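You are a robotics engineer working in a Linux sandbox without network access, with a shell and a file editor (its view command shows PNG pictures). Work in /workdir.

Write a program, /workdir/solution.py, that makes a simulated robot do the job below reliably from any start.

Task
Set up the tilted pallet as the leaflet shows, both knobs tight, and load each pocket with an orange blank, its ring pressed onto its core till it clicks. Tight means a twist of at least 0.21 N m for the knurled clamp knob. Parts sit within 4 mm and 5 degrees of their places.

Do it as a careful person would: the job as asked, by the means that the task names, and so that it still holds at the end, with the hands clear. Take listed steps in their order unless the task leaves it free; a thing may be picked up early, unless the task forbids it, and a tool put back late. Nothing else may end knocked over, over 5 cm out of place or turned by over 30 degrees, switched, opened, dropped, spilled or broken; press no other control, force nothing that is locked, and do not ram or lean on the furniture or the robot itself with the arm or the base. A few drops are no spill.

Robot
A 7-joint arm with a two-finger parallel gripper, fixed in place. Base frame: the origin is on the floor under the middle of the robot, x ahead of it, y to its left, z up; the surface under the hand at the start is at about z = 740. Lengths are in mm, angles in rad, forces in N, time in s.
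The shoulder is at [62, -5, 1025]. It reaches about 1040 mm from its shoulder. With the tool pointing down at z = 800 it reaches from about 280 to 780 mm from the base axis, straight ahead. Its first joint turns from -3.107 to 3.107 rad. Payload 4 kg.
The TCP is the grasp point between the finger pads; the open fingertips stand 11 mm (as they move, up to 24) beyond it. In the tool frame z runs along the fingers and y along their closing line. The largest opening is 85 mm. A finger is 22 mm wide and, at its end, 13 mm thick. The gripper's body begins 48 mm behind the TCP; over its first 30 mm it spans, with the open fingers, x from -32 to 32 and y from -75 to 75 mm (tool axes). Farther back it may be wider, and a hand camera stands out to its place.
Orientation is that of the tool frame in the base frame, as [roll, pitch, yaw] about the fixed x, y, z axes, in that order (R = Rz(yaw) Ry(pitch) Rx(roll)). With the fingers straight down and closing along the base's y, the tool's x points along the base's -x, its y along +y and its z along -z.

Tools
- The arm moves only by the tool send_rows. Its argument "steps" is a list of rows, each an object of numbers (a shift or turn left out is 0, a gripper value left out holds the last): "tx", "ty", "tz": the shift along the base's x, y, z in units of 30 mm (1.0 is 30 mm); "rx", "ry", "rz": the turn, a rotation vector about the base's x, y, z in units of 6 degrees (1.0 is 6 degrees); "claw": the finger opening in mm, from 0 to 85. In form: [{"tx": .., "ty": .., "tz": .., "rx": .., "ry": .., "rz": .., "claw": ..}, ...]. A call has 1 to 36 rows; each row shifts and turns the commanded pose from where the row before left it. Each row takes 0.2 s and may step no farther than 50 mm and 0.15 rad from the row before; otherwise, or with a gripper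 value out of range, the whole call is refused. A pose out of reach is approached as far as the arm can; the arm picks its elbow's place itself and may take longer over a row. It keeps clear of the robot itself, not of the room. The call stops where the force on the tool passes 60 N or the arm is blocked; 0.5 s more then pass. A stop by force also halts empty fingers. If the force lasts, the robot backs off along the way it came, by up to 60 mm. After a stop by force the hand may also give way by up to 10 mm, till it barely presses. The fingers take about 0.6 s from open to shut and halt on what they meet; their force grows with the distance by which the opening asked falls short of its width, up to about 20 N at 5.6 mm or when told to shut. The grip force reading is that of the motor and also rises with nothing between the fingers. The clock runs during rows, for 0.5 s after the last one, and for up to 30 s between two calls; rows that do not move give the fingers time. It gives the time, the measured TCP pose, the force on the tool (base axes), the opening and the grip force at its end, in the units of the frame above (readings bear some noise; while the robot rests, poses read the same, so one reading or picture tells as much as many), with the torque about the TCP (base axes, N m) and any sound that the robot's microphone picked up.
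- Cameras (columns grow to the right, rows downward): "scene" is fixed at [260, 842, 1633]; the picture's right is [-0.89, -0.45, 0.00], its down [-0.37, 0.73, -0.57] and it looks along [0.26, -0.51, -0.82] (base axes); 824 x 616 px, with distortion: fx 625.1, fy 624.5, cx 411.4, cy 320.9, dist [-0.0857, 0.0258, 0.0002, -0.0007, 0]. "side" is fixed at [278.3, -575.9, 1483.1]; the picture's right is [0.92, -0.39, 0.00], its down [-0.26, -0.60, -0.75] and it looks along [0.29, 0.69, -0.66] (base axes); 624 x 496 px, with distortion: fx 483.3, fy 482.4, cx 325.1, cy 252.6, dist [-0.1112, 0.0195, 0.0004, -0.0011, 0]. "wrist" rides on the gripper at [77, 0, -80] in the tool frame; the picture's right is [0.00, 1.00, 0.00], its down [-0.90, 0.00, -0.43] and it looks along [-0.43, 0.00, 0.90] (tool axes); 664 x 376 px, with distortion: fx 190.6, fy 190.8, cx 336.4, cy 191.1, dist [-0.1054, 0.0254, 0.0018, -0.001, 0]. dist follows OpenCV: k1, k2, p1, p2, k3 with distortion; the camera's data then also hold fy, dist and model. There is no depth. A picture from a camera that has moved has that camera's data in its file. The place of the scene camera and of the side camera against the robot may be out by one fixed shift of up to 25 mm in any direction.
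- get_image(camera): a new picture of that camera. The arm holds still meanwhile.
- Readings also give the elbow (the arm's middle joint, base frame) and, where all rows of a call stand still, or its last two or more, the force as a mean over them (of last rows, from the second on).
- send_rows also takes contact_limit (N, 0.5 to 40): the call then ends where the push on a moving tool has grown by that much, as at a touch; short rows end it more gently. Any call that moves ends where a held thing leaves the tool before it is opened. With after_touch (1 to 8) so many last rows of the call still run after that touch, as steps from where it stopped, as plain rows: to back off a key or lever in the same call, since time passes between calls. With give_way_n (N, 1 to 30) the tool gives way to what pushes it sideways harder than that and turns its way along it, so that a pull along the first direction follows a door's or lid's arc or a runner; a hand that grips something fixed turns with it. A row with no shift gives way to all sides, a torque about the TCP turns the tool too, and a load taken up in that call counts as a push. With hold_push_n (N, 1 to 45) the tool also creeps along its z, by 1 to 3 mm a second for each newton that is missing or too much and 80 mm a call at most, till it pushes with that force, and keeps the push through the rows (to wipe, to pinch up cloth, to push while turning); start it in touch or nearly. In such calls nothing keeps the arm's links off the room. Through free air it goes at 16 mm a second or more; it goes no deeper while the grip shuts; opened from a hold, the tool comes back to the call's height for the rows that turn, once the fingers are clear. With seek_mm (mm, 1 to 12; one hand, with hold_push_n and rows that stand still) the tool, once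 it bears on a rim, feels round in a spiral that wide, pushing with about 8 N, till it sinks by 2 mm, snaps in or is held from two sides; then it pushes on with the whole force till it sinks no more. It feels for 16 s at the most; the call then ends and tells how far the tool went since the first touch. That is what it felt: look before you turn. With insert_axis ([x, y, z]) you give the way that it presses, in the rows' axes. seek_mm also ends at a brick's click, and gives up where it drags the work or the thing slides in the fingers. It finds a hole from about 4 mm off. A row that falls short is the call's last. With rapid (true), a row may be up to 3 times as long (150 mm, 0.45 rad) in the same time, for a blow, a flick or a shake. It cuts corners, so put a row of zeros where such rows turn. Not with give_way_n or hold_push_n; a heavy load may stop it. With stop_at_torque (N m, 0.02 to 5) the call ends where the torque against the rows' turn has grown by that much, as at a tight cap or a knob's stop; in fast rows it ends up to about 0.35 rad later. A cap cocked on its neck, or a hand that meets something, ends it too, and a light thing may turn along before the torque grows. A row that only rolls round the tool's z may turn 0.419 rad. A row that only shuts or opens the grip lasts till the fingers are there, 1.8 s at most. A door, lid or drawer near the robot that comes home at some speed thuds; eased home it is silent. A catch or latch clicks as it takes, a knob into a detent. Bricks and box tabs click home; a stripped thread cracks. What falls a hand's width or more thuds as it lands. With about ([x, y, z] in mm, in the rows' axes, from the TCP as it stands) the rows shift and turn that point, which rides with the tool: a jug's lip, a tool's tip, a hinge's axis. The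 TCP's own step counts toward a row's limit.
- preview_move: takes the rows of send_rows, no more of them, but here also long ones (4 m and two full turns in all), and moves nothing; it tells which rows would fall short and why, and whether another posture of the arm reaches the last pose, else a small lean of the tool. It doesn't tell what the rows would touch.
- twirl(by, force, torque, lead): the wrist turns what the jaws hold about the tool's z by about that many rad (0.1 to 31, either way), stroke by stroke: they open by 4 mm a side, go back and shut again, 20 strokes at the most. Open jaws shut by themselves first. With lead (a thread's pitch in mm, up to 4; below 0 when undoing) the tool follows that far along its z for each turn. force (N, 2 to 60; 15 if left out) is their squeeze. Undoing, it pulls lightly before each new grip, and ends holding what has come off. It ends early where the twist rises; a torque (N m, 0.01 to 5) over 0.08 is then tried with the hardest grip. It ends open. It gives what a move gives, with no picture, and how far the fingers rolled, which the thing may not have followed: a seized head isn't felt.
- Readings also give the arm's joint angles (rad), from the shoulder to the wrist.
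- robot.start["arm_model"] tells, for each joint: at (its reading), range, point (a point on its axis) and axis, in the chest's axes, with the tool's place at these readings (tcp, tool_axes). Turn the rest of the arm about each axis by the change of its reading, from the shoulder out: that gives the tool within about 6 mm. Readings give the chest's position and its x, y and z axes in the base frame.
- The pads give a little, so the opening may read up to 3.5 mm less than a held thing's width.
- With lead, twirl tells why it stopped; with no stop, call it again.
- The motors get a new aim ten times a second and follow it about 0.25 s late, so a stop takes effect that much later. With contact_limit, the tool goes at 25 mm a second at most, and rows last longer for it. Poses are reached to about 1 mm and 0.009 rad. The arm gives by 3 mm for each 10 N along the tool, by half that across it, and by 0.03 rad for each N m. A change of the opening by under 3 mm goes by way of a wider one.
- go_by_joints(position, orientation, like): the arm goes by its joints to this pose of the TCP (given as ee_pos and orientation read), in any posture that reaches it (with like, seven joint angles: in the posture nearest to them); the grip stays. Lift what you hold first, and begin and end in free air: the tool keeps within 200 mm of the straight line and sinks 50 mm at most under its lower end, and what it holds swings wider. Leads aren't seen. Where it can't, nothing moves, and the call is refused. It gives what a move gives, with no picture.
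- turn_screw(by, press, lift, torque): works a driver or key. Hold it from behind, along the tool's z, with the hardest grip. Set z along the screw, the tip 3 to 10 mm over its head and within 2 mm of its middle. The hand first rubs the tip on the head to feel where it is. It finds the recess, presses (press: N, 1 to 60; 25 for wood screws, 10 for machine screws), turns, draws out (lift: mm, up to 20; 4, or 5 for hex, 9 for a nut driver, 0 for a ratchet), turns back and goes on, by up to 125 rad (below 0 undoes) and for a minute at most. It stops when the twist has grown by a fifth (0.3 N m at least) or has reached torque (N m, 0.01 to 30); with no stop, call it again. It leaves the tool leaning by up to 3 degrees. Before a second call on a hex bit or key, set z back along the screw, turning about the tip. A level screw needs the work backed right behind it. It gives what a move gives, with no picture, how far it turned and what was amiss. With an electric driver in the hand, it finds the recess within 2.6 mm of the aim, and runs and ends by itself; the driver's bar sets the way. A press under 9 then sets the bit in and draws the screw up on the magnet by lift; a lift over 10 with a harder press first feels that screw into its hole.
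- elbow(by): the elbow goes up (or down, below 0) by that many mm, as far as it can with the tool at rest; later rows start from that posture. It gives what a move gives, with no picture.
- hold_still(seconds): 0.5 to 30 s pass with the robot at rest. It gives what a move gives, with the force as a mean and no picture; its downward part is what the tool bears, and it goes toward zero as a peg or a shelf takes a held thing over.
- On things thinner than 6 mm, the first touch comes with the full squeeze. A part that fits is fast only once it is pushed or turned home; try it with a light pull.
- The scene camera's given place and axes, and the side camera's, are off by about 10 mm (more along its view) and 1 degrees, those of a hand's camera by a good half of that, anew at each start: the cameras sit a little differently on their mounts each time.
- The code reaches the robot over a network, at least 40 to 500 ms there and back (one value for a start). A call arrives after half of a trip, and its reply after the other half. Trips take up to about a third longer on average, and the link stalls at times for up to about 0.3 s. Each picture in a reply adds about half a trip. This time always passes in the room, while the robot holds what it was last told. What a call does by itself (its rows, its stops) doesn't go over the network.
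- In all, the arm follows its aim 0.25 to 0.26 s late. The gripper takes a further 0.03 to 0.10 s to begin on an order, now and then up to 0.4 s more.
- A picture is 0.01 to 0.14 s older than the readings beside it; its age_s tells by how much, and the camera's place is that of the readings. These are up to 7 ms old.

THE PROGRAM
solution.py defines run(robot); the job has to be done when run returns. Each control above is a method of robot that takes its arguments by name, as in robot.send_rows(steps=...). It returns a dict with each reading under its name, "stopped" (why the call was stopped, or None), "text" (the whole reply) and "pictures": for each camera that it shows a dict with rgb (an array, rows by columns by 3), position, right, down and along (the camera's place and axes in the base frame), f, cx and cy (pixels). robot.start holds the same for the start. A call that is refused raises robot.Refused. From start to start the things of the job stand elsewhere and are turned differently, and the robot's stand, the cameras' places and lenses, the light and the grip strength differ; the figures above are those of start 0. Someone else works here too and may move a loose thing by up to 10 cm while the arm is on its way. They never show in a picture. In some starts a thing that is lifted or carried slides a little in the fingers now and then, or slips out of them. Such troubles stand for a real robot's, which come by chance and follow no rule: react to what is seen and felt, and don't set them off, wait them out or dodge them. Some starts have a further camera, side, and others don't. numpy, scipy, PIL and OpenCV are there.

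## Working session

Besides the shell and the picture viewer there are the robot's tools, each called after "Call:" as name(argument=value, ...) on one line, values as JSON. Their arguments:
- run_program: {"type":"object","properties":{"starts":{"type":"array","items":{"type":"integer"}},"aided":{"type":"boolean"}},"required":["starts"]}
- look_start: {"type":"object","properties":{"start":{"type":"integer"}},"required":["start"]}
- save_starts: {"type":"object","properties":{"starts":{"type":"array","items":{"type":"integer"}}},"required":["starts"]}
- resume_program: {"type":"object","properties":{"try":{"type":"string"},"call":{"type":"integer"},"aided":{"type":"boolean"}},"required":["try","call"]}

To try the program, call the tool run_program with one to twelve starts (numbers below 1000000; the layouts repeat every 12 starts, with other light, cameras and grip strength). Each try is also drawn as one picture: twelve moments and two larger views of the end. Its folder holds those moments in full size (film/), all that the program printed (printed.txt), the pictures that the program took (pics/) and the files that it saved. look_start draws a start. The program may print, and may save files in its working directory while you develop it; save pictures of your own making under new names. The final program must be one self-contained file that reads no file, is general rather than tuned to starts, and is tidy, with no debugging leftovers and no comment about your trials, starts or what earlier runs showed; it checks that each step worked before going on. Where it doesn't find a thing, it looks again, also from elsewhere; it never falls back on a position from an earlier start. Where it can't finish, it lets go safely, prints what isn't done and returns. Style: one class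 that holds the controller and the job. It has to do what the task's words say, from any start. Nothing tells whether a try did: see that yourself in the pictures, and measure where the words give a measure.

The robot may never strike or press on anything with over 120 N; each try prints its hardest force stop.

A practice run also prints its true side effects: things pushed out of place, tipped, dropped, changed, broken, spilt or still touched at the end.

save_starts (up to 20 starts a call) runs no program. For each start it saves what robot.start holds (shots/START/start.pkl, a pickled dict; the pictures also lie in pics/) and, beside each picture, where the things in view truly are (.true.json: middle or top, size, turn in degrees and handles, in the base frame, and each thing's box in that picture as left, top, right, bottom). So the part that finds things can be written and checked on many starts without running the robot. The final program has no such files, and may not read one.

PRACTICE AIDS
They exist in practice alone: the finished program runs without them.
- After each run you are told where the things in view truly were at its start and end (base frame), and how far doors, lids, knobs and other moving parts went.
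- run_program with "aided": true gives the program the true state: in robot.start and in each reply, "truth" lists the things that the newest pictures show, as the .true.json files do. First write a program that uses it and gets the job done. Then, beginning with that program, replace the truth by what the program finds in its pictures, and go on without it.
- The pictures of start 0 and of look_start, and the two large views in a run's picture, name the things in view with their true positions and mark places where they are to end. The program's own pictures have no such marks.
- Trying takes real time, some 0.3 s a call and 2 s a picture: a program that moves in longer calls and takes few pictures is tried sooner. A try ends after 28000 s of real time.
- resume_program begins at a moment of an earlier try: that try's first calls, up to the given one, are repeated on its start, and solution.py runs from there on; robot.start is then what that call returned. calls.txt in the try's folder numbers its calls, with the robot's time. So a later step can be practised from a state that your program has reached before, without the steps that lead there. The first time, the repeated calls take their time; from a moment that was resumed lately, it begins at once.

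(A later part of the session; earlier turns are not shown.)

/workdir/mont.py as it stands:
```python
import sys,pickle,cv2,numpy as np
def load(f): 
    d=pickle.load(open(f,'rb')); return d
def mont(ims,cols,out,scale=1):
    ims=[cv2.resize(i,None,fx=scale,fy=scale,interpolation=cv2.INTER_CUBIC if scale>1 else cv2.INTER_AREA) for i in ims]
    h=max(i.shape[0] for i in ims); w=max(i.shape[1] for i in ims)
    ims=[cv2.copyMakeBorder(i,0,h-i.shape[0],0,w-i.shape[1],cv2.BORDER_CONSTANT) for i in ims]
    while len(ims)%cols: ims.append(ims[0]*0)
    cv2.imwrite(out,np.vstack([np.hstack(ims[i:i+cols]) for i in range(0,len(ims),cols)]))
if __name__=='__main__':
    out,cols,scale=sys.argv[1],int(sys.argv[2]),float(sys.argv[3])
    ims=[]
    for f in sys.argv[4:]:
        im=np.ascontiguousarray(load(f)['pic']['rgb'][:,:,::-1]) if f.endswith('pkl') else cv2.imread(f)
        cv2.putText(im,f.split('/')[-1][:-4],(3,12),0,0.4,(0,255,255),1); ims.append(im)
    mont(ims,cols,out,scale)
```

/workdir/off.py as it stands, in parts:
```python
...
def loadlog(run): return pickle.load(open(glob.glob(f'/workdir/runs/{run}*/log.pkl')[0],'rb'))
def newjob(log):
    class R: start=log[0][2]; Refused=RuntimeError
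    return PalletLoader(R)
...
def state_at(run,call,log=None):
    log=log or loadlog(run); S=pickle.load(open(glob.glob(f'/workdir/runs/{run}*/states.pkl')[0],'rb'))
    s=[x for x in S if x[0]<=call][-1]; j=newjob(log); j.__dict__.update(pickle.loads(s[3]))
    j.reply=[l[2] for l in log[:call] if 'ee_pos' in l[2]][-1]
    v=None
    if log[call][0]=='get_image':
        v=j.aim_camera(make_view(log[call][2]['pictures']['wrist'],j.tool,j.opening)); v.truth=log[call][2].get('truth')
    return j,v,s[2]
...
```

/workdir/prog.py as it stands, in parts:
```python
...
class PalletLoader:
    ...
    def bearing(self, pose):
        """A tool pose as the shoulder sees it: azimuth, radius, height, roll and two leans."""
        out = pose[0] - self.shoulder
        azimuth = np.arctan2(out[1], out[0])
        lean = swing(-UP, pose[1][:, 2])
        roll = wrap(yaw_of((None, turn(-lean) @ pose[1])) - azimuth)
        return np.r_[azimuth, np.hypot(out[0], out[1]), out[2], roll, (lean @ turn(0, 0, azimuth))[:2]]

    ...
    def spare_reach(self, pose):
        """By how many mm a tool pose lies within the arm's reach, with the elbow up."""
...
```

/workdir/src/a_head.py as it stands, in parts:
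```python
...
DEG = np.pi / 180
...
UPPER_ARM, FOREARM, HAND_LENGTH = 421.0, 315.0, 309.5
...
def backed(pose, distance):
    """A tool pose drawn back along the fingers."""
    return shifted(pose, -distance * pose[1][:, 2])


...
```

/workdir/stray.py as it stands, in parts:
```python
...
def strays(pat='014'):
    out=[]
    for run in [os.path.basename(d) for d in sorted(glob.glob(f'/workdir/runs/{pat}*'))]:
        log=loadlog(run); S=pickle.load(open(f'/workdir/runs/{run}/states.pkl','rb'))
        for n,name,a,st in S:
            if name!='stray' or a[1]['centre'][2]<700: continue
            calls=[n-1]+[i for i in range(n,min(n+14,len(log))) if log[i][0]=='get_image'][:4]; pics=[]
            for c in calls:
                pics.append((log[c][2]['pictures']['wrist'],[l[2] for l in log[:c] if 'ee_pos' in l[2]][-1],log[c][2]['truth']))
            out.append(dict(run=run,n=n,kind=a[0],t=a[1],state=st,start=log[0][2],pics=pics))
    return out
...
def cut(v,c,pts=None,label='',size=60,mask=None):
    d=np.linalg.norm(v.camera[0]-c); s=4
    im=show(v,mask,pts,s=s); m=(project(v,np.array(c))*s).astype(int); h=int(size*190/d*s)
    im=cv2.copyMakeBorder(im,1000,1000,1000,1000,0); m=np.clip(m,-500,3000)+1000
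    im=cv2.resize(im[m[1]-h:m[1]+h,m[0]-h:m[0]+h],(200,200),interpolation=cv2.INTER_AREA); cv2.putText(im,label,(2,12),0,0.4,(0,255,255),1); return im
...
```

```bash
cd /workdir && cut -c1-200 runs/015_start28/trace.txt; echo; cut -c1-200 runs/015_start24/trace.txt | grep -v '^ *File\|^    [a-zr~ ]*[~^(]' | head -120; cat lg.py
```

```text
  #1 survey -> None [388.3 458.9 782.8] table 739.8 mount [ 8.8 -2.6 15.5] ['c', 'c', 'c', 'c', 'c', 'k', 'k', 'r', 'r', 'r', 'r', 'r', 's', 's']
== fit ('spacer', 0) t 44.5
  #20 see_again spacer[527.1 542.4 740. ] -> spacer[527.2 542.2 739.8] 
  #21 take spacer[527.2 542.2 739.8] -> True lean 7 roll -19 w 18.1 tilt 0 ready True
DROP 27 spacer tilt at [539.4 557.6 803.8] local [ 37.2 175.  -32.2]
     truth brass spacer [518.0, 532.0, 748.0] tilt 180 err [-0.4 -1.1 -0.2]
  #30 examine spacer -> spacer[517.6 530.9 739.8] near [515.3 529.5 747. ] tilt 0 sc 1.10
  #28 search spacer -> True 
  #27 recover -> None 
  #39 see_again spacer[517.6 530.9 739.8] -> spacer[517.3 531.1 739.8] 
  #40 take spacer[517.3 531.1 739.8] -> True lean 0 roll -34 w 18.4 tilt 0 ready True
  #45 check_hold -> None [ 0.3  0.  -0.5 -0.   0.4 -0. ] share 1.00 n 24
     #52 send_rows ['contact_limit'] [-122.3   33.2   27.4] w 18.4 stopped in row 19: the force on the tool chang []
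  #46 insert [323.8 567.7 792.6] -> True at [ 0.1 -0.2 -0.4]
  #56 find_seated spacer -> [323.8 567.7 792.6] [-0.2 -0.2  0. ] share 0.75 n 30
== fit ('spacer', 1) t 134.7
  #57 see_again spacer[479.3 557.6 739.8] -> spacer[479.3 557.  739.8] 
  #58 take spacer[479.3 557.  739.8] -> True lean 0 roll -8 w 18.0 tilt 0 ready True
  #63 check_hold -> None [-0.   0.2 -0.5 -0.   0.4  0. ] share 1.00 n 24
     #70 send_rows ['contact_limit'] [122.   33.   54.9] w 18.0 stopped in row 6: the force on the tool change []
     #71 send_rows ['hold_push_n', 'seek_mm', 'insert_axis'] [122.3  32.   27.3] w 18.0 stopped in row 4: it sank and bears again, or  ['the tool went since the first touch: [-0.2, -0.9']
  #64 insert [497.3 394.7 792.6] -> True at [-0.3 -0.2 -0.9]
  #75 find_seated spacer -> [497.3 394.7 792.6] [ 0.1 -0.4  0. ] share 0.70 n 28
== fit ('plate', 0) t 173.7
  #76 see_again plate[146.1 733.1 740. ] -> plate[146.8 732.4 739.8] 
  #77 take plate[146.8 732.4 739.8] -> True lean 21 roll -13 w 14.2 tilt 0 ready True
  #81 check_hold -> None [ 0.4  0.1 -1.8  0.   0.1  0. ] share 0.90 n 104
     #87 send_rows ['contact_limit'] [-0.1 41.5 48.4] w 14.2 stopped in row 11: the force on the tool chang []
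  #82 insert [384.9 455.5 798.1] -> True at [-0.1 -0.6  0.7]
  #91 find_seated plate -> [384.7 455.3 798. ] [-0.  -0.3 -0. ] share 0.99 n 140
== fit ('knob', 0) t 205.0
  #92 see_again knob[291.6 325.8 740. ] -> knob[291.6 325.7 739.8] 
  #93 take knob[291.6 325.7 739.8] -> True lean 0 roll 5 w 30.1 tilt 0 ready True
DROP 103 knob tilt at [395.7 472.4 832.5] local [-4.3 28.9 43.1]
     #110 send_rows [] [  16.2 -252.9  137.2] w 85.1 None ['out of reach, approached as far as the arm can: ']
     #114 send_rows [] [  16.3 -193.2  217.8] w 85.1 None ['out of reach, approached as far as the arm can: ']
     #118 send_rows [] [  15.2 -195.4  218.2] w 85.1 None ['out of reach, approached as far as the arm can: ']
NOFIT the arm can't get to where it has to be
== fit ('knob', 1) t 269.4
  #123 take knob[217.  261.2 746.8] -> False lean 0 roll 1 w 43.8 tilt 0 ready True
     truth orange cored blank [209.0, 464.0, 766.0] tilt 0 err None
  #131 examine knob -> None near [251.8 463.1 751.8] sc 0.30
     #141 send_rows [] [ -42.2 -241.2  133.8] w 85.1 None ['out of reach, approached as far as the arm can: ']
     #142 send_rows [] [ -43.2 -232.7  163.9] w 85.1 None ['out of reach, approached as far as the arm can: ']
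     #143 send_rows [] [ -43.3 -230.9  166.8] w 85.1 None ['out of reach, approached as far as the arm can: ']
     #147 send_rows [] [ -28.4 -258.3  138.2] w 85.1 None ['out of reach, approached as far as the arm can: ']
     #151 send_rows [] [ -32.3 -205.7  218.1] w 85.1 None ['out of reach, approached as far as the arm can: ']
     #155 send_rows [] [ -31.8 -204.2  217.1] w 85.1 None ['out of reach, approached as far as the arm can: ']
NOFIT the arm can't get to where it has to be
== fit ('core', 0) t 367.7
  #160 see_again core[697.4 182.8 740. ] -> core[698.4 186.2 739.8] 
  #161 take core[698.4 186.2 739.8] -> True lean 0 roll -1 w 35.5 tilt 0 ready True
DROP 168 core tilt at [746.3 198.7 817.3] local [437.2  75.8  12.6]
     truth orange cored blank [759.0, 203.0, 766.0] tilt 0 err [ 0.1 -0.5 -0.2]
  #177 examine core -> core[759.1 202.5 739.8] near [738.9 209.3 761.8] tilt 0 sc 0.89
  #169 search core -> True 
  #168 recover -> None 
  #186 see_again core[598.9 223.  740. ] -> core[598.9 222.7 739.8] 
  #187 take core[598.9 222.7 739.8] -> True lean 0 roll -7 w 35.8 tilt 0 ready True
     #191 send_rows [] [245.9  31.3  85.5] w 0.0 stopped in row 8: the held thing left the tool []
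  #191 go [352.8 494.  893.9] -> False 
     truth orange cored blank [596.0, 217.0, 766.0] tilt 0 err [-0.5 -0.7 -0.2]
  #199 examine core -> core[595.5 216.3 739.8] near [595.1 224.1 761.8] tilt 0 sc 0.96
  #193 search core -> True 
  #192 recover -> None 
  #208 see_again core[595.5 216.3 739.8] -> core[595.4 216.5 739.8] 
  #209 take core[595.4 216.5 739.8] -> True lean 0 roll -7 w 36.1 tilt 0 ready True
  #214 check_hold -> None [ 0.5 -0.1 -1.  -0.  -0.2  0. ] share 0.87 n 27
     #219 send_rows ['contact_limit'] [-49.4  33.6  60.6] w 36.1 stopped in row 15: the force on the tool chang []
  #215 insert [374.9 516.3 792.5] -> True at [ 0.4 -0.8 -0.3]
  #223 find_seated core -> [374.9 516.3 792.5] [ 0.9  0.1 -0. ] share 0.55 n 22
== fit ('core', 1) t 522.0
  #224 see_again core[208.3 463.8 739.8] -> core[208.8 463.4 739.8] 
  #225 take core[208.8 463.4 739.8] -> True lean 0 roll -12 w 35.9 tilt 0 ready True
DROP 232 core 0.6 at [222.1 464.7 809.8] local [-121.7 -100.2   59.3]
     #239 send_rows [] [ -93.1 -174.3  120.8] w 85.0 None ['out of reach, approached as far as the arm can: ']
     #243 send_rows [] [ -88.4 -161.5  170.2] w 85.0 None ['out of reach, approached as far as the arm can: ']
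     #247 send_rows [] [ -88.8 -160.   171.3] w 85.0 None ['out of reach, approached as far as the arm can: ']
NOFIT the arm can't get to where it has to be
== fit ('ring', 0) t 587.4
  #252 see_again ring[619.8  96.7 739.8] -> ring[619.9  97.  739.8] 
  #253 take ring[619.9  97.  739.8] -> True lean 0 roll 5 w 54.8 tilt 0 ready True
DROP 259 ring tilt at [645.3 101.5 810.6] local [434.4 -60.   47.7]
     truth orange blank ring [583.0, 95.0, 756.0] tilt 180 err [-1.  -0.4  0.6]
  #262 examine ring -> ring[581.7  95.2 772.6] near [582.5  92.7 761.8] tilt 178 sc 0.96
  #260 search ring -> True 
  #259 recover -> None 
  #271 take ring[581.7  95.2 772.6] -> True lean 26 roll -16 w 55.2 tilt 178 ready False
     #277 send_rows ['contact_limit'] [394.5 -68.1   8.4] w 55.2 stopped in row 16: the force on the tool chang []
     truth orange blank ring [621.0, 139.0, 768.0] tilt 90 err [ 0.1 -0.9 -0.8]
  #280 examine ring -> ring[625.4 122.7 767.6] near [617.9 139.2 767.2] tilt 91 sc 0.94
  #275 set_down [367.2 508.5 827.8] -> None 
  #289 take ring[625.4 122.7 767.6] -> True lean 36 roll 91 w 54.7 tilt 91 ready False
     #296 send_rows ['contact_limit'] [383.5 -76.4   3. ] w 54.7 stopped in row 16: the force on the tool chang []
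     truth orange blank ring [618.0, 138.0, 756.0] tilt 0 err [-0.2 -0.6 -0.2]
  #299 examine ring -> ring[617.8 137.4 739.8] near [617.9 139.2 755.8] tilt 0 sc 1.03
  #293 set_down [367.2 508.5 827.8] -> None 
  #308 see_again ring[617.8 137.4 739.8] -> ring[617.9 137.4 739.8] 
  #309 take ring[617.9 137.4 739.8] -> True lean 0 roll 1 w 54.8 tilt 0 ready True
  #315 check_hold -> None [ 0.5 -0.3 -0.7  0.1 -1.2  0. ] share 0.93 n 28
     #319 send_rows ['contact_limit'] [-49.8  32.3  64.8] w 54.8 None ['heard: snap']
  #316 insert [367.2 508.5 827.8] -> True at [ 0.1  0.6 -0.7]
  #323 find_seated ring -> [367.2 508.5 827.8] [ 1.1  1.2 -0. ] share 0.70 n 28

  #1 survey -> None [649.7 199.8 782.5] table 740.0 mount [-2.5 -2.4 -6.2] ['c', 'c', 'c', 'c', 'c', 'k', 'k', 'r', 'r', 'r', 'r', 'r', 's', 's']
== fit ('spacer', 0) t 40.6
  #20 see_again spacer[673.7 -17.4 740. ] -> spacer[673.6 -16.9 740. ] 
  #21 take spacer[673.6 -16.9 740. ] -> True lean 0 roll 2 w 18.0 tilt 0 ready True
DROP 29 spacer tilt at [696.8 -18.1 815.1] local [218.   54.6  17.3]
     truth brass spacer [672.0, -18.0, 748.0] tilt 180 err [-1.   0.2  0. ]
  #32 examine spacer -> spacer[671.  -17.8 740. ] near [671.5 -16.8 747.2] tilt 0 sc 1.12
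  #30 search spacer -> True 
  #29 recover -> None 
  #41 see_again spacer[671.  -17.8 740. ] -> spacer[671.2 -17.4 740. ] 
  #42 take spacer[671.2 -17.4 740. ] -> True lean 0 roll 2 w 18.2 tilt 0 ready True
  #49 check_hold -> None [-0.3 -0.1  0.2  0.  -0.4  0. ] share 1.00 n 22
     #55 send_rows ['contact_limit'] [-122.9   33.6   27.4] w 18.2 stopped in row 19: the force on the tool chang []
  #50 insert [681.2 322.4 792.2] -> True at [-0.1 -0.  -0.6]
  #59 find_seated spacer -> [681.2 322.4 792.2] [-0.4  0.7  0. ] share 0.65 n 26
== fit ('spacer', 1) t 127.1
  #60 see_again spacer[502.7 152.7 740. ] -> spacer[503.3 152.4 740. ] 
  #61 take spacer[503.3 152.4 740. ] -> True lean 0 roll 56 w 17.9 tilt 0 ready True
  #65 check_hold -> None [-0.3 -0.2 -0.2  0.  -0.4  0. ] share 1.00 n 21
     #69 send_rows ['contact_limit'] [122.5  33.4  28.7] w 17.9 stopped in row 19: the force on the tool chang []
  #66 insert [681.3  77.4 792.2] -> True at [-0.2  0.  -0. ]
  #73 find_seated spacer -> [681.3  77.4 792.2] [-0.1 -0.1  0. ] share 0.70 n 28
== fit ('plate', 0) t 153.7
  #74 see_again plate[624.1 567.6 740. ] -> plate[623.9 566.9 740. ] 
  #75 take plate[623.9 566.9 740. ] -> True lean 35 roll -29 w 14.2 tilt 0 ready True
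  #80 check_hold -> None [ 0.7 -0.4 -0.8  0.1 -0.1 -0.3] share 0.89 n 82
     #87 send_rows ['contact_limit'] [-0.5 39.5 48.5] w 14.2 stopped in row 11: the force on the tool chang []
  #81 insert [645.  199.8 797.8] -> True at [-0.7  0.3  1.1]
  #91 find_seated plate -> [645.2 200.  797.9] [-0.2  0.2  0.1] share 0.98 n 87
== fit ('knob', 0) t 182.8
  #92 see_again knob[489.6 344.2 740. ] -> knob[489.6 344.7 740. ] 
  #93 take knob[489.6 344.7 740. ] -> True lean 0 roll 6 w 29.7 tilt 0 ready True
DROP 103 knob tilt at [516.2 365.3 806.3] local [-165.5 -120.6   61.9]
     truth knurled clamp knob [562.0, 408.0, 750.0] tilt 180 err [-0.6  0.5 -1.5]
  #106 examine knob -> knob[561.4 408.6 758.5] near [562.1 408.6 752. ] tilt 179 sc 1.04
  #104 search knob -> True 
  #103 recover -> None 
  #115 take knob[561.4 408.6 758.5] -> True lean 36 roll 112 w 29.5 tilt 179 ready False
     #123 send_rows ['contact_limit'] [-254.1 -129.2   23.7] w 29.5 stopped in row 15: the force on the tool chang []
     truth knurled clamp knob [509.0, 466.0, 755.0] tilt 90 err [-0.2  0.7 -1.9]
  #126 examine knob -> knob[516.1 459.9 753.2] near [505.9 466.1 754.9] tilt 91 sc 0.80
  #121 set_down [675.6 322.3 810.6] -> None 
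  #135 take knob[516.1 459.9 753.2] -> True lean 36 roll 89 w 29.6 tilt 91 ready False
     #140 send_rows ['contact_limit'] [-250.8 -150.8   31.1] w 29.6 stopped in row 16: the force on the tool chang []
     truth knurled clamp knob [507.0, 462.0, 750.0] tilt 0 err [-0.   0.8  1.7]
  #143 examine knob -> knob[507.  463.1 761.7] near [508.1 464.  750. ] tilt 178 sc 0.98
  #138 set_down [675.6 322.3 810.6] -> None 
  #152 take knob[507.  463.1 761.7] -> True lean 45 roll 24 w 29.2 tilt 178 ready False
     #159 send_rows ['contact_limit'] [-273.1 -144.7   32.8] w 29.2 stopped in row 16: the force on the tool chang []
     truth knurled clamp knob [513.0, 463.0, 755.0] tilt 90 err [-0.7  0.  -2.1]
  #162 examine knob -> knob[519.7 456.2 752.9] near [510.2 461.9 754.8] tilt 90 sc 0.79
  #157 set_down [675.6 322.3 810.6] -> None 
  #171 take knob[519.7 456.2 752.9] -> True lean 36 roll 90 w 29.7 tilt 90 ready False
     #182 send_rows ['contact_limit'] [-251.8 -151.2   32.2] w 29.7 stopped in row 15: the force on the tool chang []
     truth knurled clamp knob [507.0, 463.0, 750.0] tilt 0 err [-0.6  0.4  2. ]
  #185 examine knob -> knob[506.2 462.9 762. ] near [508.1 464.  750. ] tilt 177 sc 0.99
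  #176 set_down [675.6 322.3 810.6] -> None 
  #194 take knob[506.2 462.9 762. ] -> True lean 26 roll 77 w 30.3 tilt 177 ready False
     #204 send_rows ['contact_limit'] [-272.8 -149.    27.8] w 30.3 stopped in row 15: the force on the tool chang []
     truth knurled clamp knob [510.0, 459.0, 755.0] tilt 90 err [-0.9  0.8 -1.8]
  #207 examine knob -> knob[516.7 453.3 753.2] near [510.2 461.9 755. ] tilt 90 sc 0.80
  #197 set_down [675.6 322.3 810.6] -> None 
  #216 take knob[516.7 453.3 753.2] -> True lean 50 roll -88 w 29.6 tilt 90 ready False
     #224 send_rows ['contact_limit'] [-273.6 -148.6   30.5] w 29.6 stopped in row 16: the force on the tool chang []
     truth knurled clamp knob [507.0, 465.0, 750.0] tilt 0 err [-0.6  0.8  2. ]
  #227 examine knob -> knob[506.7 465.6 761.9] near [508.1 464.  750. ] tilt 178 sc 1.00
  #220 set_down [675.6 322.3 810.6] -> None 
  #236 take knob[506.7 465.6 761.9] -> True lean 26 roll 95 w 29.5 tilt 178 ready False
     #244 send_rows ['contact_limit'] [-273.9 -147.8   27.6] w 29.5 stopped in row 16: the force on the tool chang []
     truth knurled clamp knob [512.0, 461.0, 755.0] tilt 90 err [-0.8  0.8 -1.8]
  #247 examine knob -> knob[518.6 455.1 752.8] near [510.2 461.9 755. ] tilt 88 sc 0.79
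  #240 set_down [675.6 322.3 810.6] -> None 
  #256 take knob[518.6 455.1 752.8] -> True lean 26 roll 91 w 30.1 tilt 88 ready False
     #269 send_rows ['contact_limit'] [-249.8 -152.1   29.7] w 30.1 stopped in row 16: the force on the tool chang []
     truth knurled clamp knob [507.0, 461.0, 750.0] tilt 0 err [0.  0.9 1.8]
  #272 examine knob -> knob[506.9 462.3 761.8] near [508.1 464.  750. ] tilt 177 sc 0.99
  #263 set_down [675.6 322.3 810.6] -> None 
  #281 take knob[506.9 462.3 761.8] -> True lean 26 roll -84 w 29.8 tilt 177 ready False
     #291 send_rows ['contact_limit'] [-271.1 -149.5   27. ] w 29.8 stopped in row 16: the force on the tool chang []
     truth knurled clamp knob [509.0, 457.0, 755.0] tilt 90 err [-0.5 -0.2 -1.9]
  #294 examine knob -> knob[515.9 450.1 753.1] near [510.2 461.9 754.9] tilt 90 sc 0.80
  #287 set_down [675.6 322.3 810.6] -> None 
  #303 take knob[515.9 450.1 753.1] -> True lean 50 roll -89 w 29.8 tilt 90 ready False
     #314 send_rows ['contact_limit'] [-272.5 -150.5   31.4] w 29.8 stopped in row 15: the force on the tool chang []
     truth knurled clamp knob [505.0, 465.0, 750.0] tilt 0 err [-0.5  0.1  1.7]
  #317 examine knob -> knob[504.9 465.6 761.7] near [508.1 464.  750. ] tilt 176 sc 0.98
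  #308 set_down [675.6 322.3 810.6] -> None 
  #326 take knob[504.9 465.6 761.7] -> True lean 45 roll 12 w 30.1 tilt 176 ready False
     #333 send_rows ['contact_limit'] [-272.7 -146.1   33.1] w 30.1 stopped in row 15: the force on the tool chang []
     truth knurled clamp knob [509.0, 460.0, 755.0] tilt 90 err [-0.2  0.6 -2.2]
  #336 examine knob -> knob[516.1 453.7 752.8] near [510.2 461.9 755. ] tilt 90 sc 0.78
  #330 set_down [675.6 322.3 810.6] -> None 
  #345 take knob[516.1 453.7 752.8] -> True lean 36 roll 89 w 29.6 tilt 90 ready False
     #356 send_rows ['contact_limit'] [-251.4 -150.1   29.3] w 29.6 stopped in row 16: the force on the tool chang []
     truth knurled clamp knob [508.0, 462.0, 750.0] tilt 0 err [-0.8  0.3  1.6]
  #359 examine knob -> knob[507.6 462.7 761.6] near [508.1 464.  750. ] tilt 177 sc 0.99
  #352 set_down [675.6 322.3 810.6] -> None 
  #368 take knob[507.6 462.7 761.6] -> True lean 45 roll 3 w 29.6 tilt 177 ready False
     #380 send_rows ['contact_limit'] [-272.  -147.5   33.3] w 29.6 stopped in row 16: the force on the tool chang []
     truth knurled clamp knob [510.0, 462.0, 755.0] tilt 90 err [-0.6  0.1 -2.4]
  #383 examine knob -> knob[516.8 455.4 752.6] near [510.2 461.9 754.9] tilt 90 sc 0.78
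  #374 set_down [675.6 322.3 810.6] -> None 
NOFIT a knob wouldn't go into its place
== fit ('knob', 1) t 942.8
  #392 take knob[516.8 455.4 752.6] -> True lean 50 roll -89 w 29.7 tilt 90 ready False
     #405 send_rows ['contact_limit'] [-271.2 -148.3   29.8] w 29.7 stopped in row 15: the force on the tool chang []
     truth knurled clamp knob [507.0, 464.0, 750.0] tilt 0 err [-0.6  0.4  1.9]
  #408 examine knob -> knob[506.9 465.  761.9] near [508.1 464.  750. ] tilt 176 sc 0.99
  #398 set_down [675.6  77.3 810.6] -> None 
  #417 take knob[506.9 465.  761.9] -> True lean 45 roll 5 w 29.7 tilt 176 ready False
     #430 send_rows ['contact_limit'] [-273.6 -147.3   33.1] w 29.7 stopped in row 16: the force on the tool chang []
     truth knurled clamp knob [509.0, 461.0, 755.0] tilt 90 err [-0.8  0.2 -1.9]
  #433 examine knob -> knob[515.5 454.3 753.1] near [510.2 461.9 754.9] tilt 90 sc 0.79
  #424 set_down [675.6  77.3 810.6] -> None 
     #441 send_rows [] [-285.2 -140.3  106.3] w 44.4 None ['out of reach, approached as far as the arm can: ']
     #442 send_rows [] [-285.5 -138.7  112.1] w 44.4 None ['out of reach, approached as far as the arm can: ']
Traceback (most recent call last):
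from off import *
log=loadlog(sys.argv[1]); a,b=int(sys.argv[2]),int(sys.argv[3])
for i in range(a,b+1):
    n,kw,r,_=log[i]
    if n=='get_image': print(i,'image'); continue
    print(i,n,{k:(len(v) if k=='steps' else v) for k,v in kw.items() if k not in('insert_axis','like','position','orientation')},r.get('ee_pos'),'w',r.get('grip_width'),'F',r.get('wrist_force'),r.get('stopped') or '',[l for l in r['text'].split('\n') if l.startswith(('heard','fingers r','the tool went'))] or '')
```

```bash
cd /workdir && python3 - <<'E'
from off import *
for run,calls in (('015_start25',(30,32,34,38)),('015_start26',(33,35)),('015_start29',(158,159,160,161,162))):
    log=loadlog(run); j=newjob(log)
    for c in calls:
        n,kw,r,_=log[c]
        if 'ee_pos' not in r or n=='get_image': continue
        j.reply=r; b=j.bearing(j.tool)
        print(run,c,n,np.r_[b[0]/DEG,b[1:3],b[3:]/DEG].round(),'spare %.0f'%j.spare_reach(j.tool),r['joint angles'],[l for l in r['text'].split('\n') if 'reach' in l])
print(log[0][2]['arm_model']['range'])
E
```

```text
015_start25 30 send_rows [  59.  466. -175.   -0.   -0.    8.] spare 189 [1.276, 0.696, 0.396, 1.58, -0.271, 1.063, 0.236] []
015_start25 32 send_rows [  61.  453. -174.   98.   -8.   -1.] spare 239 [1.169, 0.567, 0.03, 1.789, 0.175, 0.784, 1.508] []
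015_start25 34 send_rows [  60.  409. -188.   16.   -1.  -36.] spare 296 [0.635, 0.552, -0.574, 2.534, -0.578, -0.602, 0.867] ['out of reach, approached as far as the arm can: row 14 (row 14: joint 4 at its end (1 is at the shoulder); short by 2.0 mm and 0.052 rad)']
015_start25 38 send_rows [  59.  408. -138.    0.   -0.  -38.] spare 328 [0.881, 0.291, -0.18, 2.532, -0.164, -0.347, 0.175] ['out of reach, approached as far as the arm can: row 11 (row 11: joint 4 at its end (1 is at the shoulder); short by 29.0 mm and 0.07 rad)']
015_start26 33 send_rows [  -1.  459. -195.   98.   -8.   -2.] spare 249 [0.246, 0.618, 0.255, 1.801, -0.012, 0.717, 1.67] []
015_start26 35 send_rows [  -2.  414. -191.   13.   -1.  -36.] spare 292 [-0.585, 0.648, -0.782, 2.525, -0.712, -0.707, 0.998] ['out of reach, approached as far as the arm can: row 15 (row 15: joint 4 at its end (1 is at the shoulder); short by 3.0 mm and 0.105 rad)']
015_start29 159 send_rows [  94.  515. -202.   -0.   -0.  -42.] spare 286 [2.358, 0.911, 1.065, 2.344, 0.82, -0.892, -1.1] []
015_start29 161 send_rows [  93.  548. -185.  -59.    5.  -17.] spare 252 [2.34, 1.246, 1.609, 1.808, 1.588, -1.466, -3.063] ['out of reach, approached as far as the arm can: row 11 (row 11: joint 7 at its end (1 is at the shoulder); short by 4.0 mm and 0.122 rad)']
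015_start29 162 send_rows [  93.  549. -179.  -59.    5.  -17.] spare 251 [2.342, 1.26, 1.641, 1.803, 1.581, -1.503, -3.061] ['out of reach, approached as far as the arm can: row 1 (row 1: joint 7 at its end (1 is at the shoulder); short by 34.0 mm and 0.0 rad)']
[[-3.05433, 3.05433], [-2.19911, 2.19911], [-3.05433, 3.05433], [0.03491, 2.53073], [-3.05433, 3.05433], [-2.04204, 2.04204], [-3.05433, 3.05433]]
```

```bash
cd /workdir && cat t23.py; cat > t27.py <<'E'
from stray import *
ims=[]
for run,n in (('015_start24',106),('015_start24',143),('015_start24',126),('015_start29',135)):
    log=loadlog(run); calls=[i for i in range(n,n+12) if log[i][0]=='get_image'][:4]
    for c in calls:
        j,v,a=state_at(run,c,log); t=min(v.truth,key=lambda t:np.linalg.norm(t['centre']-a[1]))
        ims.append(cut(v,np.array(t['centre']),None,f"{c} {t['tilt']}",30))
mont(ims,4,'v/m.png')
E
python3 t27.py; python3 - <<'E'
from off import *
import os
for d in sorted(glob.glob('runs/013*')):
    log=loadlog(os.path.basename(d)); J=np.array([l[2]['joint angles'] for l in log if 'joint angles' in l[2]])
    print(d,'j4max %.2f j6min %.2f j3 %.2f j5 %.2f j7 %.2f'%(J[:,3].max(),J[:,5].min(),abs(J[2:,2]).max(),abs(J[2:,4]).max(),abs(J[2:,6]).max()))
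E
```

```text
from off import *
import os,collections
keys=collections.Counter()
for run in [os.path.basename(d) for d in sorted(glob.glob('/workdir/runs/'+sys.argv[1]+'*'))]:
    log=loadlog(run); j=newjob(log); Q=[];D=[];oo=[]
    for i,(n,kw,r,_) in enumerate(log[3:],3):
        keys.update(r.keys())
        if 'ee_pos' not in r: continue
        j.reply=r; q=np.array(r['joint angles']); Q.append(q); D.append(wrap(q[6]-j.bearing(j.tool)[3]))
        if 'out of reach' in r['text']: oo.append((i,[l for l in r['text'].split('\n') if 'out of reach' in l][0][46:110]))
    Q=np.array(Q); D=np.array(D)
    print(run,'j3',Q[:,2].min(),Q[:,2].max(),'j5',Q[:,4].min(),Q[:,4].max(),'j7',Q[:,6].min(),Q[:,6].max(),'d %.2f %.2f'%(D.min(),D.max()),'elb %.0f'%min(l[2]['elbow'][2] for l in log if 'elbow' in l[2]),oo[:2])
print(keys)
runs/013_start29 j4max 2.35 j6min -0.23 j3 0.88 j5 0.96 j7 3.06
runs/013_start32 j4max 2.36 j6min 0.20 j3 3.06 j5 1.73 j7 3.07
runs/013_start33 j4max 2.06 j6min -0.48 j3 1.02 j5 0.99 j7 1.49
runs/013_start34 j4max 2.24 j6min -0.45 j3 0.88 j5 0.92 j7 2.98
runs/013_start35 j4max 2.18 j6min -0.11 j3 0.83 j5 0.87 j7 2.98
runs/013_start36 j4max 2.06 j6min -0.38 j3 0.89 j5 0.91 j7 2.81
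runs/013_start37 j4max 2.48 j6min -0.55 j3 0.94 j5 1.01 j7 2.97
runs/013_start38 j4max 2.38 j6min -0.27 j3 0.99 j5 1.03 j7 2.89
runs/013_start39 j4max 2.15 j6min -0.11 j3 0.85 j5 0.90 j7 2.96
runs/013_start40 j4max 2.43 j6min -0.65 j3 0.87 j5 0.92 j7 2.95
runs/013_start42 j4max 2.49 j6min -0.52 j3 1.04 j5 1.05 j7 2.98
runs/013_start43 j4max 2.23 j6min -0.52 j3 0.78 j5 0.86 j7 2.94Traceback (most recent call last):
  File "/workdir/t27.py", line 6, in <module>
    j,v,a=state_at(run,c,log); t=min(v.truth,key=lambda t:np.linalg.norm(t['centre']-a[1]))
                                 ~~~^^^^^^^^^^^^^^^^^^^^^^^^^^^^^^^^^^^^^^^^^^^^^^^^^^^^^^^
  File "/workdir/t27.py", line 6, in <lambda>
    j,v,a=state_at(run,c,log); t=min(v.truth,key=lambda t:np.linalg.norm(t['centre']-a[1]))
                                                                                     ~^^^
IndexError: tuple index out of range
```

View /workdir/v/m.png

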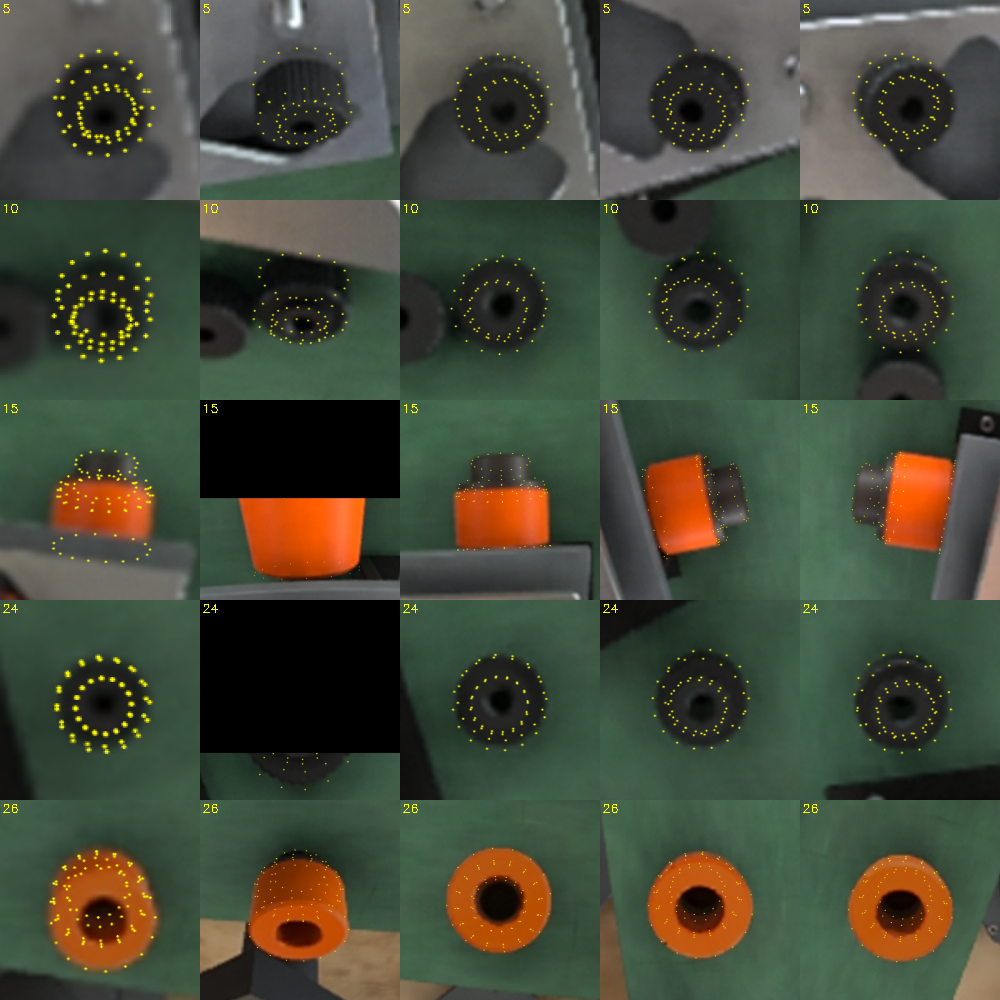

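```bash
cd /workdir && cat > t27.py <<'E'
from stray import *
ims=[]
for run,n in (('015_start24',106),('015_start24',143),('015_start24',126),('015_start29',135)):
    log=loadlog(run); calls=[i for i in range(n,n+12) if log[i][0]=='get_image'][:4]
    S=pickle.load(open(f'runs/{run}/states.pkl','rb')); near=[s for s in S if s[0]==n and s[1]=='examine'][0][2][1]
    for c in calls:
        j,v,a=state_at(run,c,log); t=min(v.truth,key=lambda t:np.linalg.norm(t['centre']-near))
        v.image=v.image*1.8
        ims.append(cut(v,np.array(t['centre']),None,f"{c} {t['tilt']}",30))
mont(ims,4,'v/m.png')
E
python3 t27.py; python3 - <<'E'
from off import *
import os
for d in sorted(glob.glob('runs/013*')):
    log=loadlog(os.path.basename(d)); j=newjob(log); out=[]
    for i,l in enumerate(log):
        if 'joint angles' in l[2] and l[0]!='get_image' and (l[2]['joint angles'][3]>2.35 or l[2]['joint angles'][5]<-0.4):
            j.reply=l[2]; b=j.bearing(j.tool); out.append((i,np.r_[b[1:3],b[3:]/DEG].round().tolist(),round(np.linalg.norm(backed(j.tool,HAND_LENGTH)[0]-j.shoulder)),l[2]['joint angles'][2:]))
    print(d); [print('  ',o) for o in out[::max(1,len(out)//3)]]
E
```

```text
runs/013_start29
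   (280, [448.0, -168.0, -5.0, -3.0, -32.0], 302, [0.307, 2.353, 0.271, -0.168, -0.419])
runs/013_start32
   (21, [298.0, -257.0, 3.0, -0.0, -0.0], 301, [0.241, 2.356, -0.48, 0.265, 0.534])
   (23, [296.0, -256.0, 3.0, -0.0, -0.0], 299, [0.237, 2.361, -0.48, 0.262, 0.536])
   (175, [372.0, -44.0, 99.0, -16.0, -32.0], 304, [2.747, 2.351, -1.239, 2.046, -3.063])
runs/013_start33
   (75, [600.0, -203.0, -3.0, 2.0, -42.0], 395, [-0.63, 2.025, -0.688, -0.476, 0.874])
   (76, [600.0, -203.0, -3.0, 2.0, -42.0], 395, [-0.63, 2.025, -0.688, -0.476, 0.874])
runs/013_start34
   (67, [576.0, -169.0, 1.0, 1.0, -45.0], 361, [-0.005, 2.152, 0.056, -0.41, -0.03])
   (69, [574.0, -168.0, 1.0, 0.0, -45.0], 359, [0.009, 2.161, 0.044, -0.421, -0.021])
   (71, [576.0, -168.0, 1.0, 0.0, -45.0], 360, [0.009, 2.155, 0.042, -0.415, -0.021])
   (73, [580.0, -184.0, 0.0, 0.0, -45.0], 363, [0.016, 2.147, 0.026, -0.454, -0.019])
runs/013_start35
runs/013_start36
runs/013_start37
   (164, [440.0, -150.0, -6.0, -4.0, -38.0], 268, [0.518, 2.466, 0.298, -0.353, -0.471])
   (168, [446.0, -170.0, -6.0, -4.0, -38.0], 264, [0.513, 2.477, 0.272, -0.457, -0.468])
   (171, [447.0, -170.0, -6.0, -4.0, -39.0], 264, [0.511, 2.475, 0.276, -0.459, -0.468])
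   (174, [439.0, -150.0, -6.0, -4.0, -38.0], 264, [0.518, 2.477, 0.258, -0.374, -0.436])
runs/013_start38
   (192, [433.0, -149.0, 2.0, -3.0, -31.0], 298, [0.314, 2.365, 0.264, -0.082, -0.271])
   (195, [441.0, -168.0, 3.0, -3.0, -32.0], 295, [0.297, 2.374, 0.265, -0.18, -0.269])
   (197, [440.0, -169.0, 3.0, -3.0, -32.0], 294, [0.297, 2.377, 0.267, -0.182, -0.269])
   (199, [447.0, -193.0, 3.0, -3.0, -32.0], 294, [0.293, 2.375, 0.262, -0.267, -0.267])
runs/013_start39
runs/013_start40
   (191, [485.0, -150.0, 1.0, 1.0, -45.0], 277, [0.07, 2.428, 0.093, -0.539, -0.077])
   (195, [493.0, -170.0, 1.0, 0.0, -44.0], 284, [0.073, 2.403, 0.08, -0.565, -0.07])
   (198, [499.0, -194.0, 1.0, 0.0, -44.0], 286, [0.075, 2.398, 0.065, -0.653, -0.065])
runs/013_start42
   (52, [514.0, -206.0, 7.0, 0.0, -38.0], 325, [-0.169, 2.265, -0.192, -0.424, 0.363])
   (305, [432.0, -151.0, 3.0, -3.0, -38.0], 260, [0.344, 2.485, 0.094, -0.354, -0.112])
   (308, [439.0, -169.0, 3.0, -3.0, -38.0], 260, [0.323, 2.485, 0.101, -0.428, -0.127])
   (310, [444.0, -189.0, 3.0, -3.0, -38.0], 261, [0.304, 2.482, 0.11, -0.501, -0.138])
runs/013_start43
   (174, [548.0, -152.0, -5.0, 1.0, -45.0], 337, [0.016, 2.232, 0.103, -0.415, -0.175])
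   (181, [554.0, -171.0, -5.0, 1.0, -45.0], 340, [0.012, 2.224, 0.101, -0.464, -0.176])
   (262, [555.0, -168.0, 11.0, 9.0, -45.0], 345, [-0.253, 2.199, 0.274, -0.435, 0.075])
```

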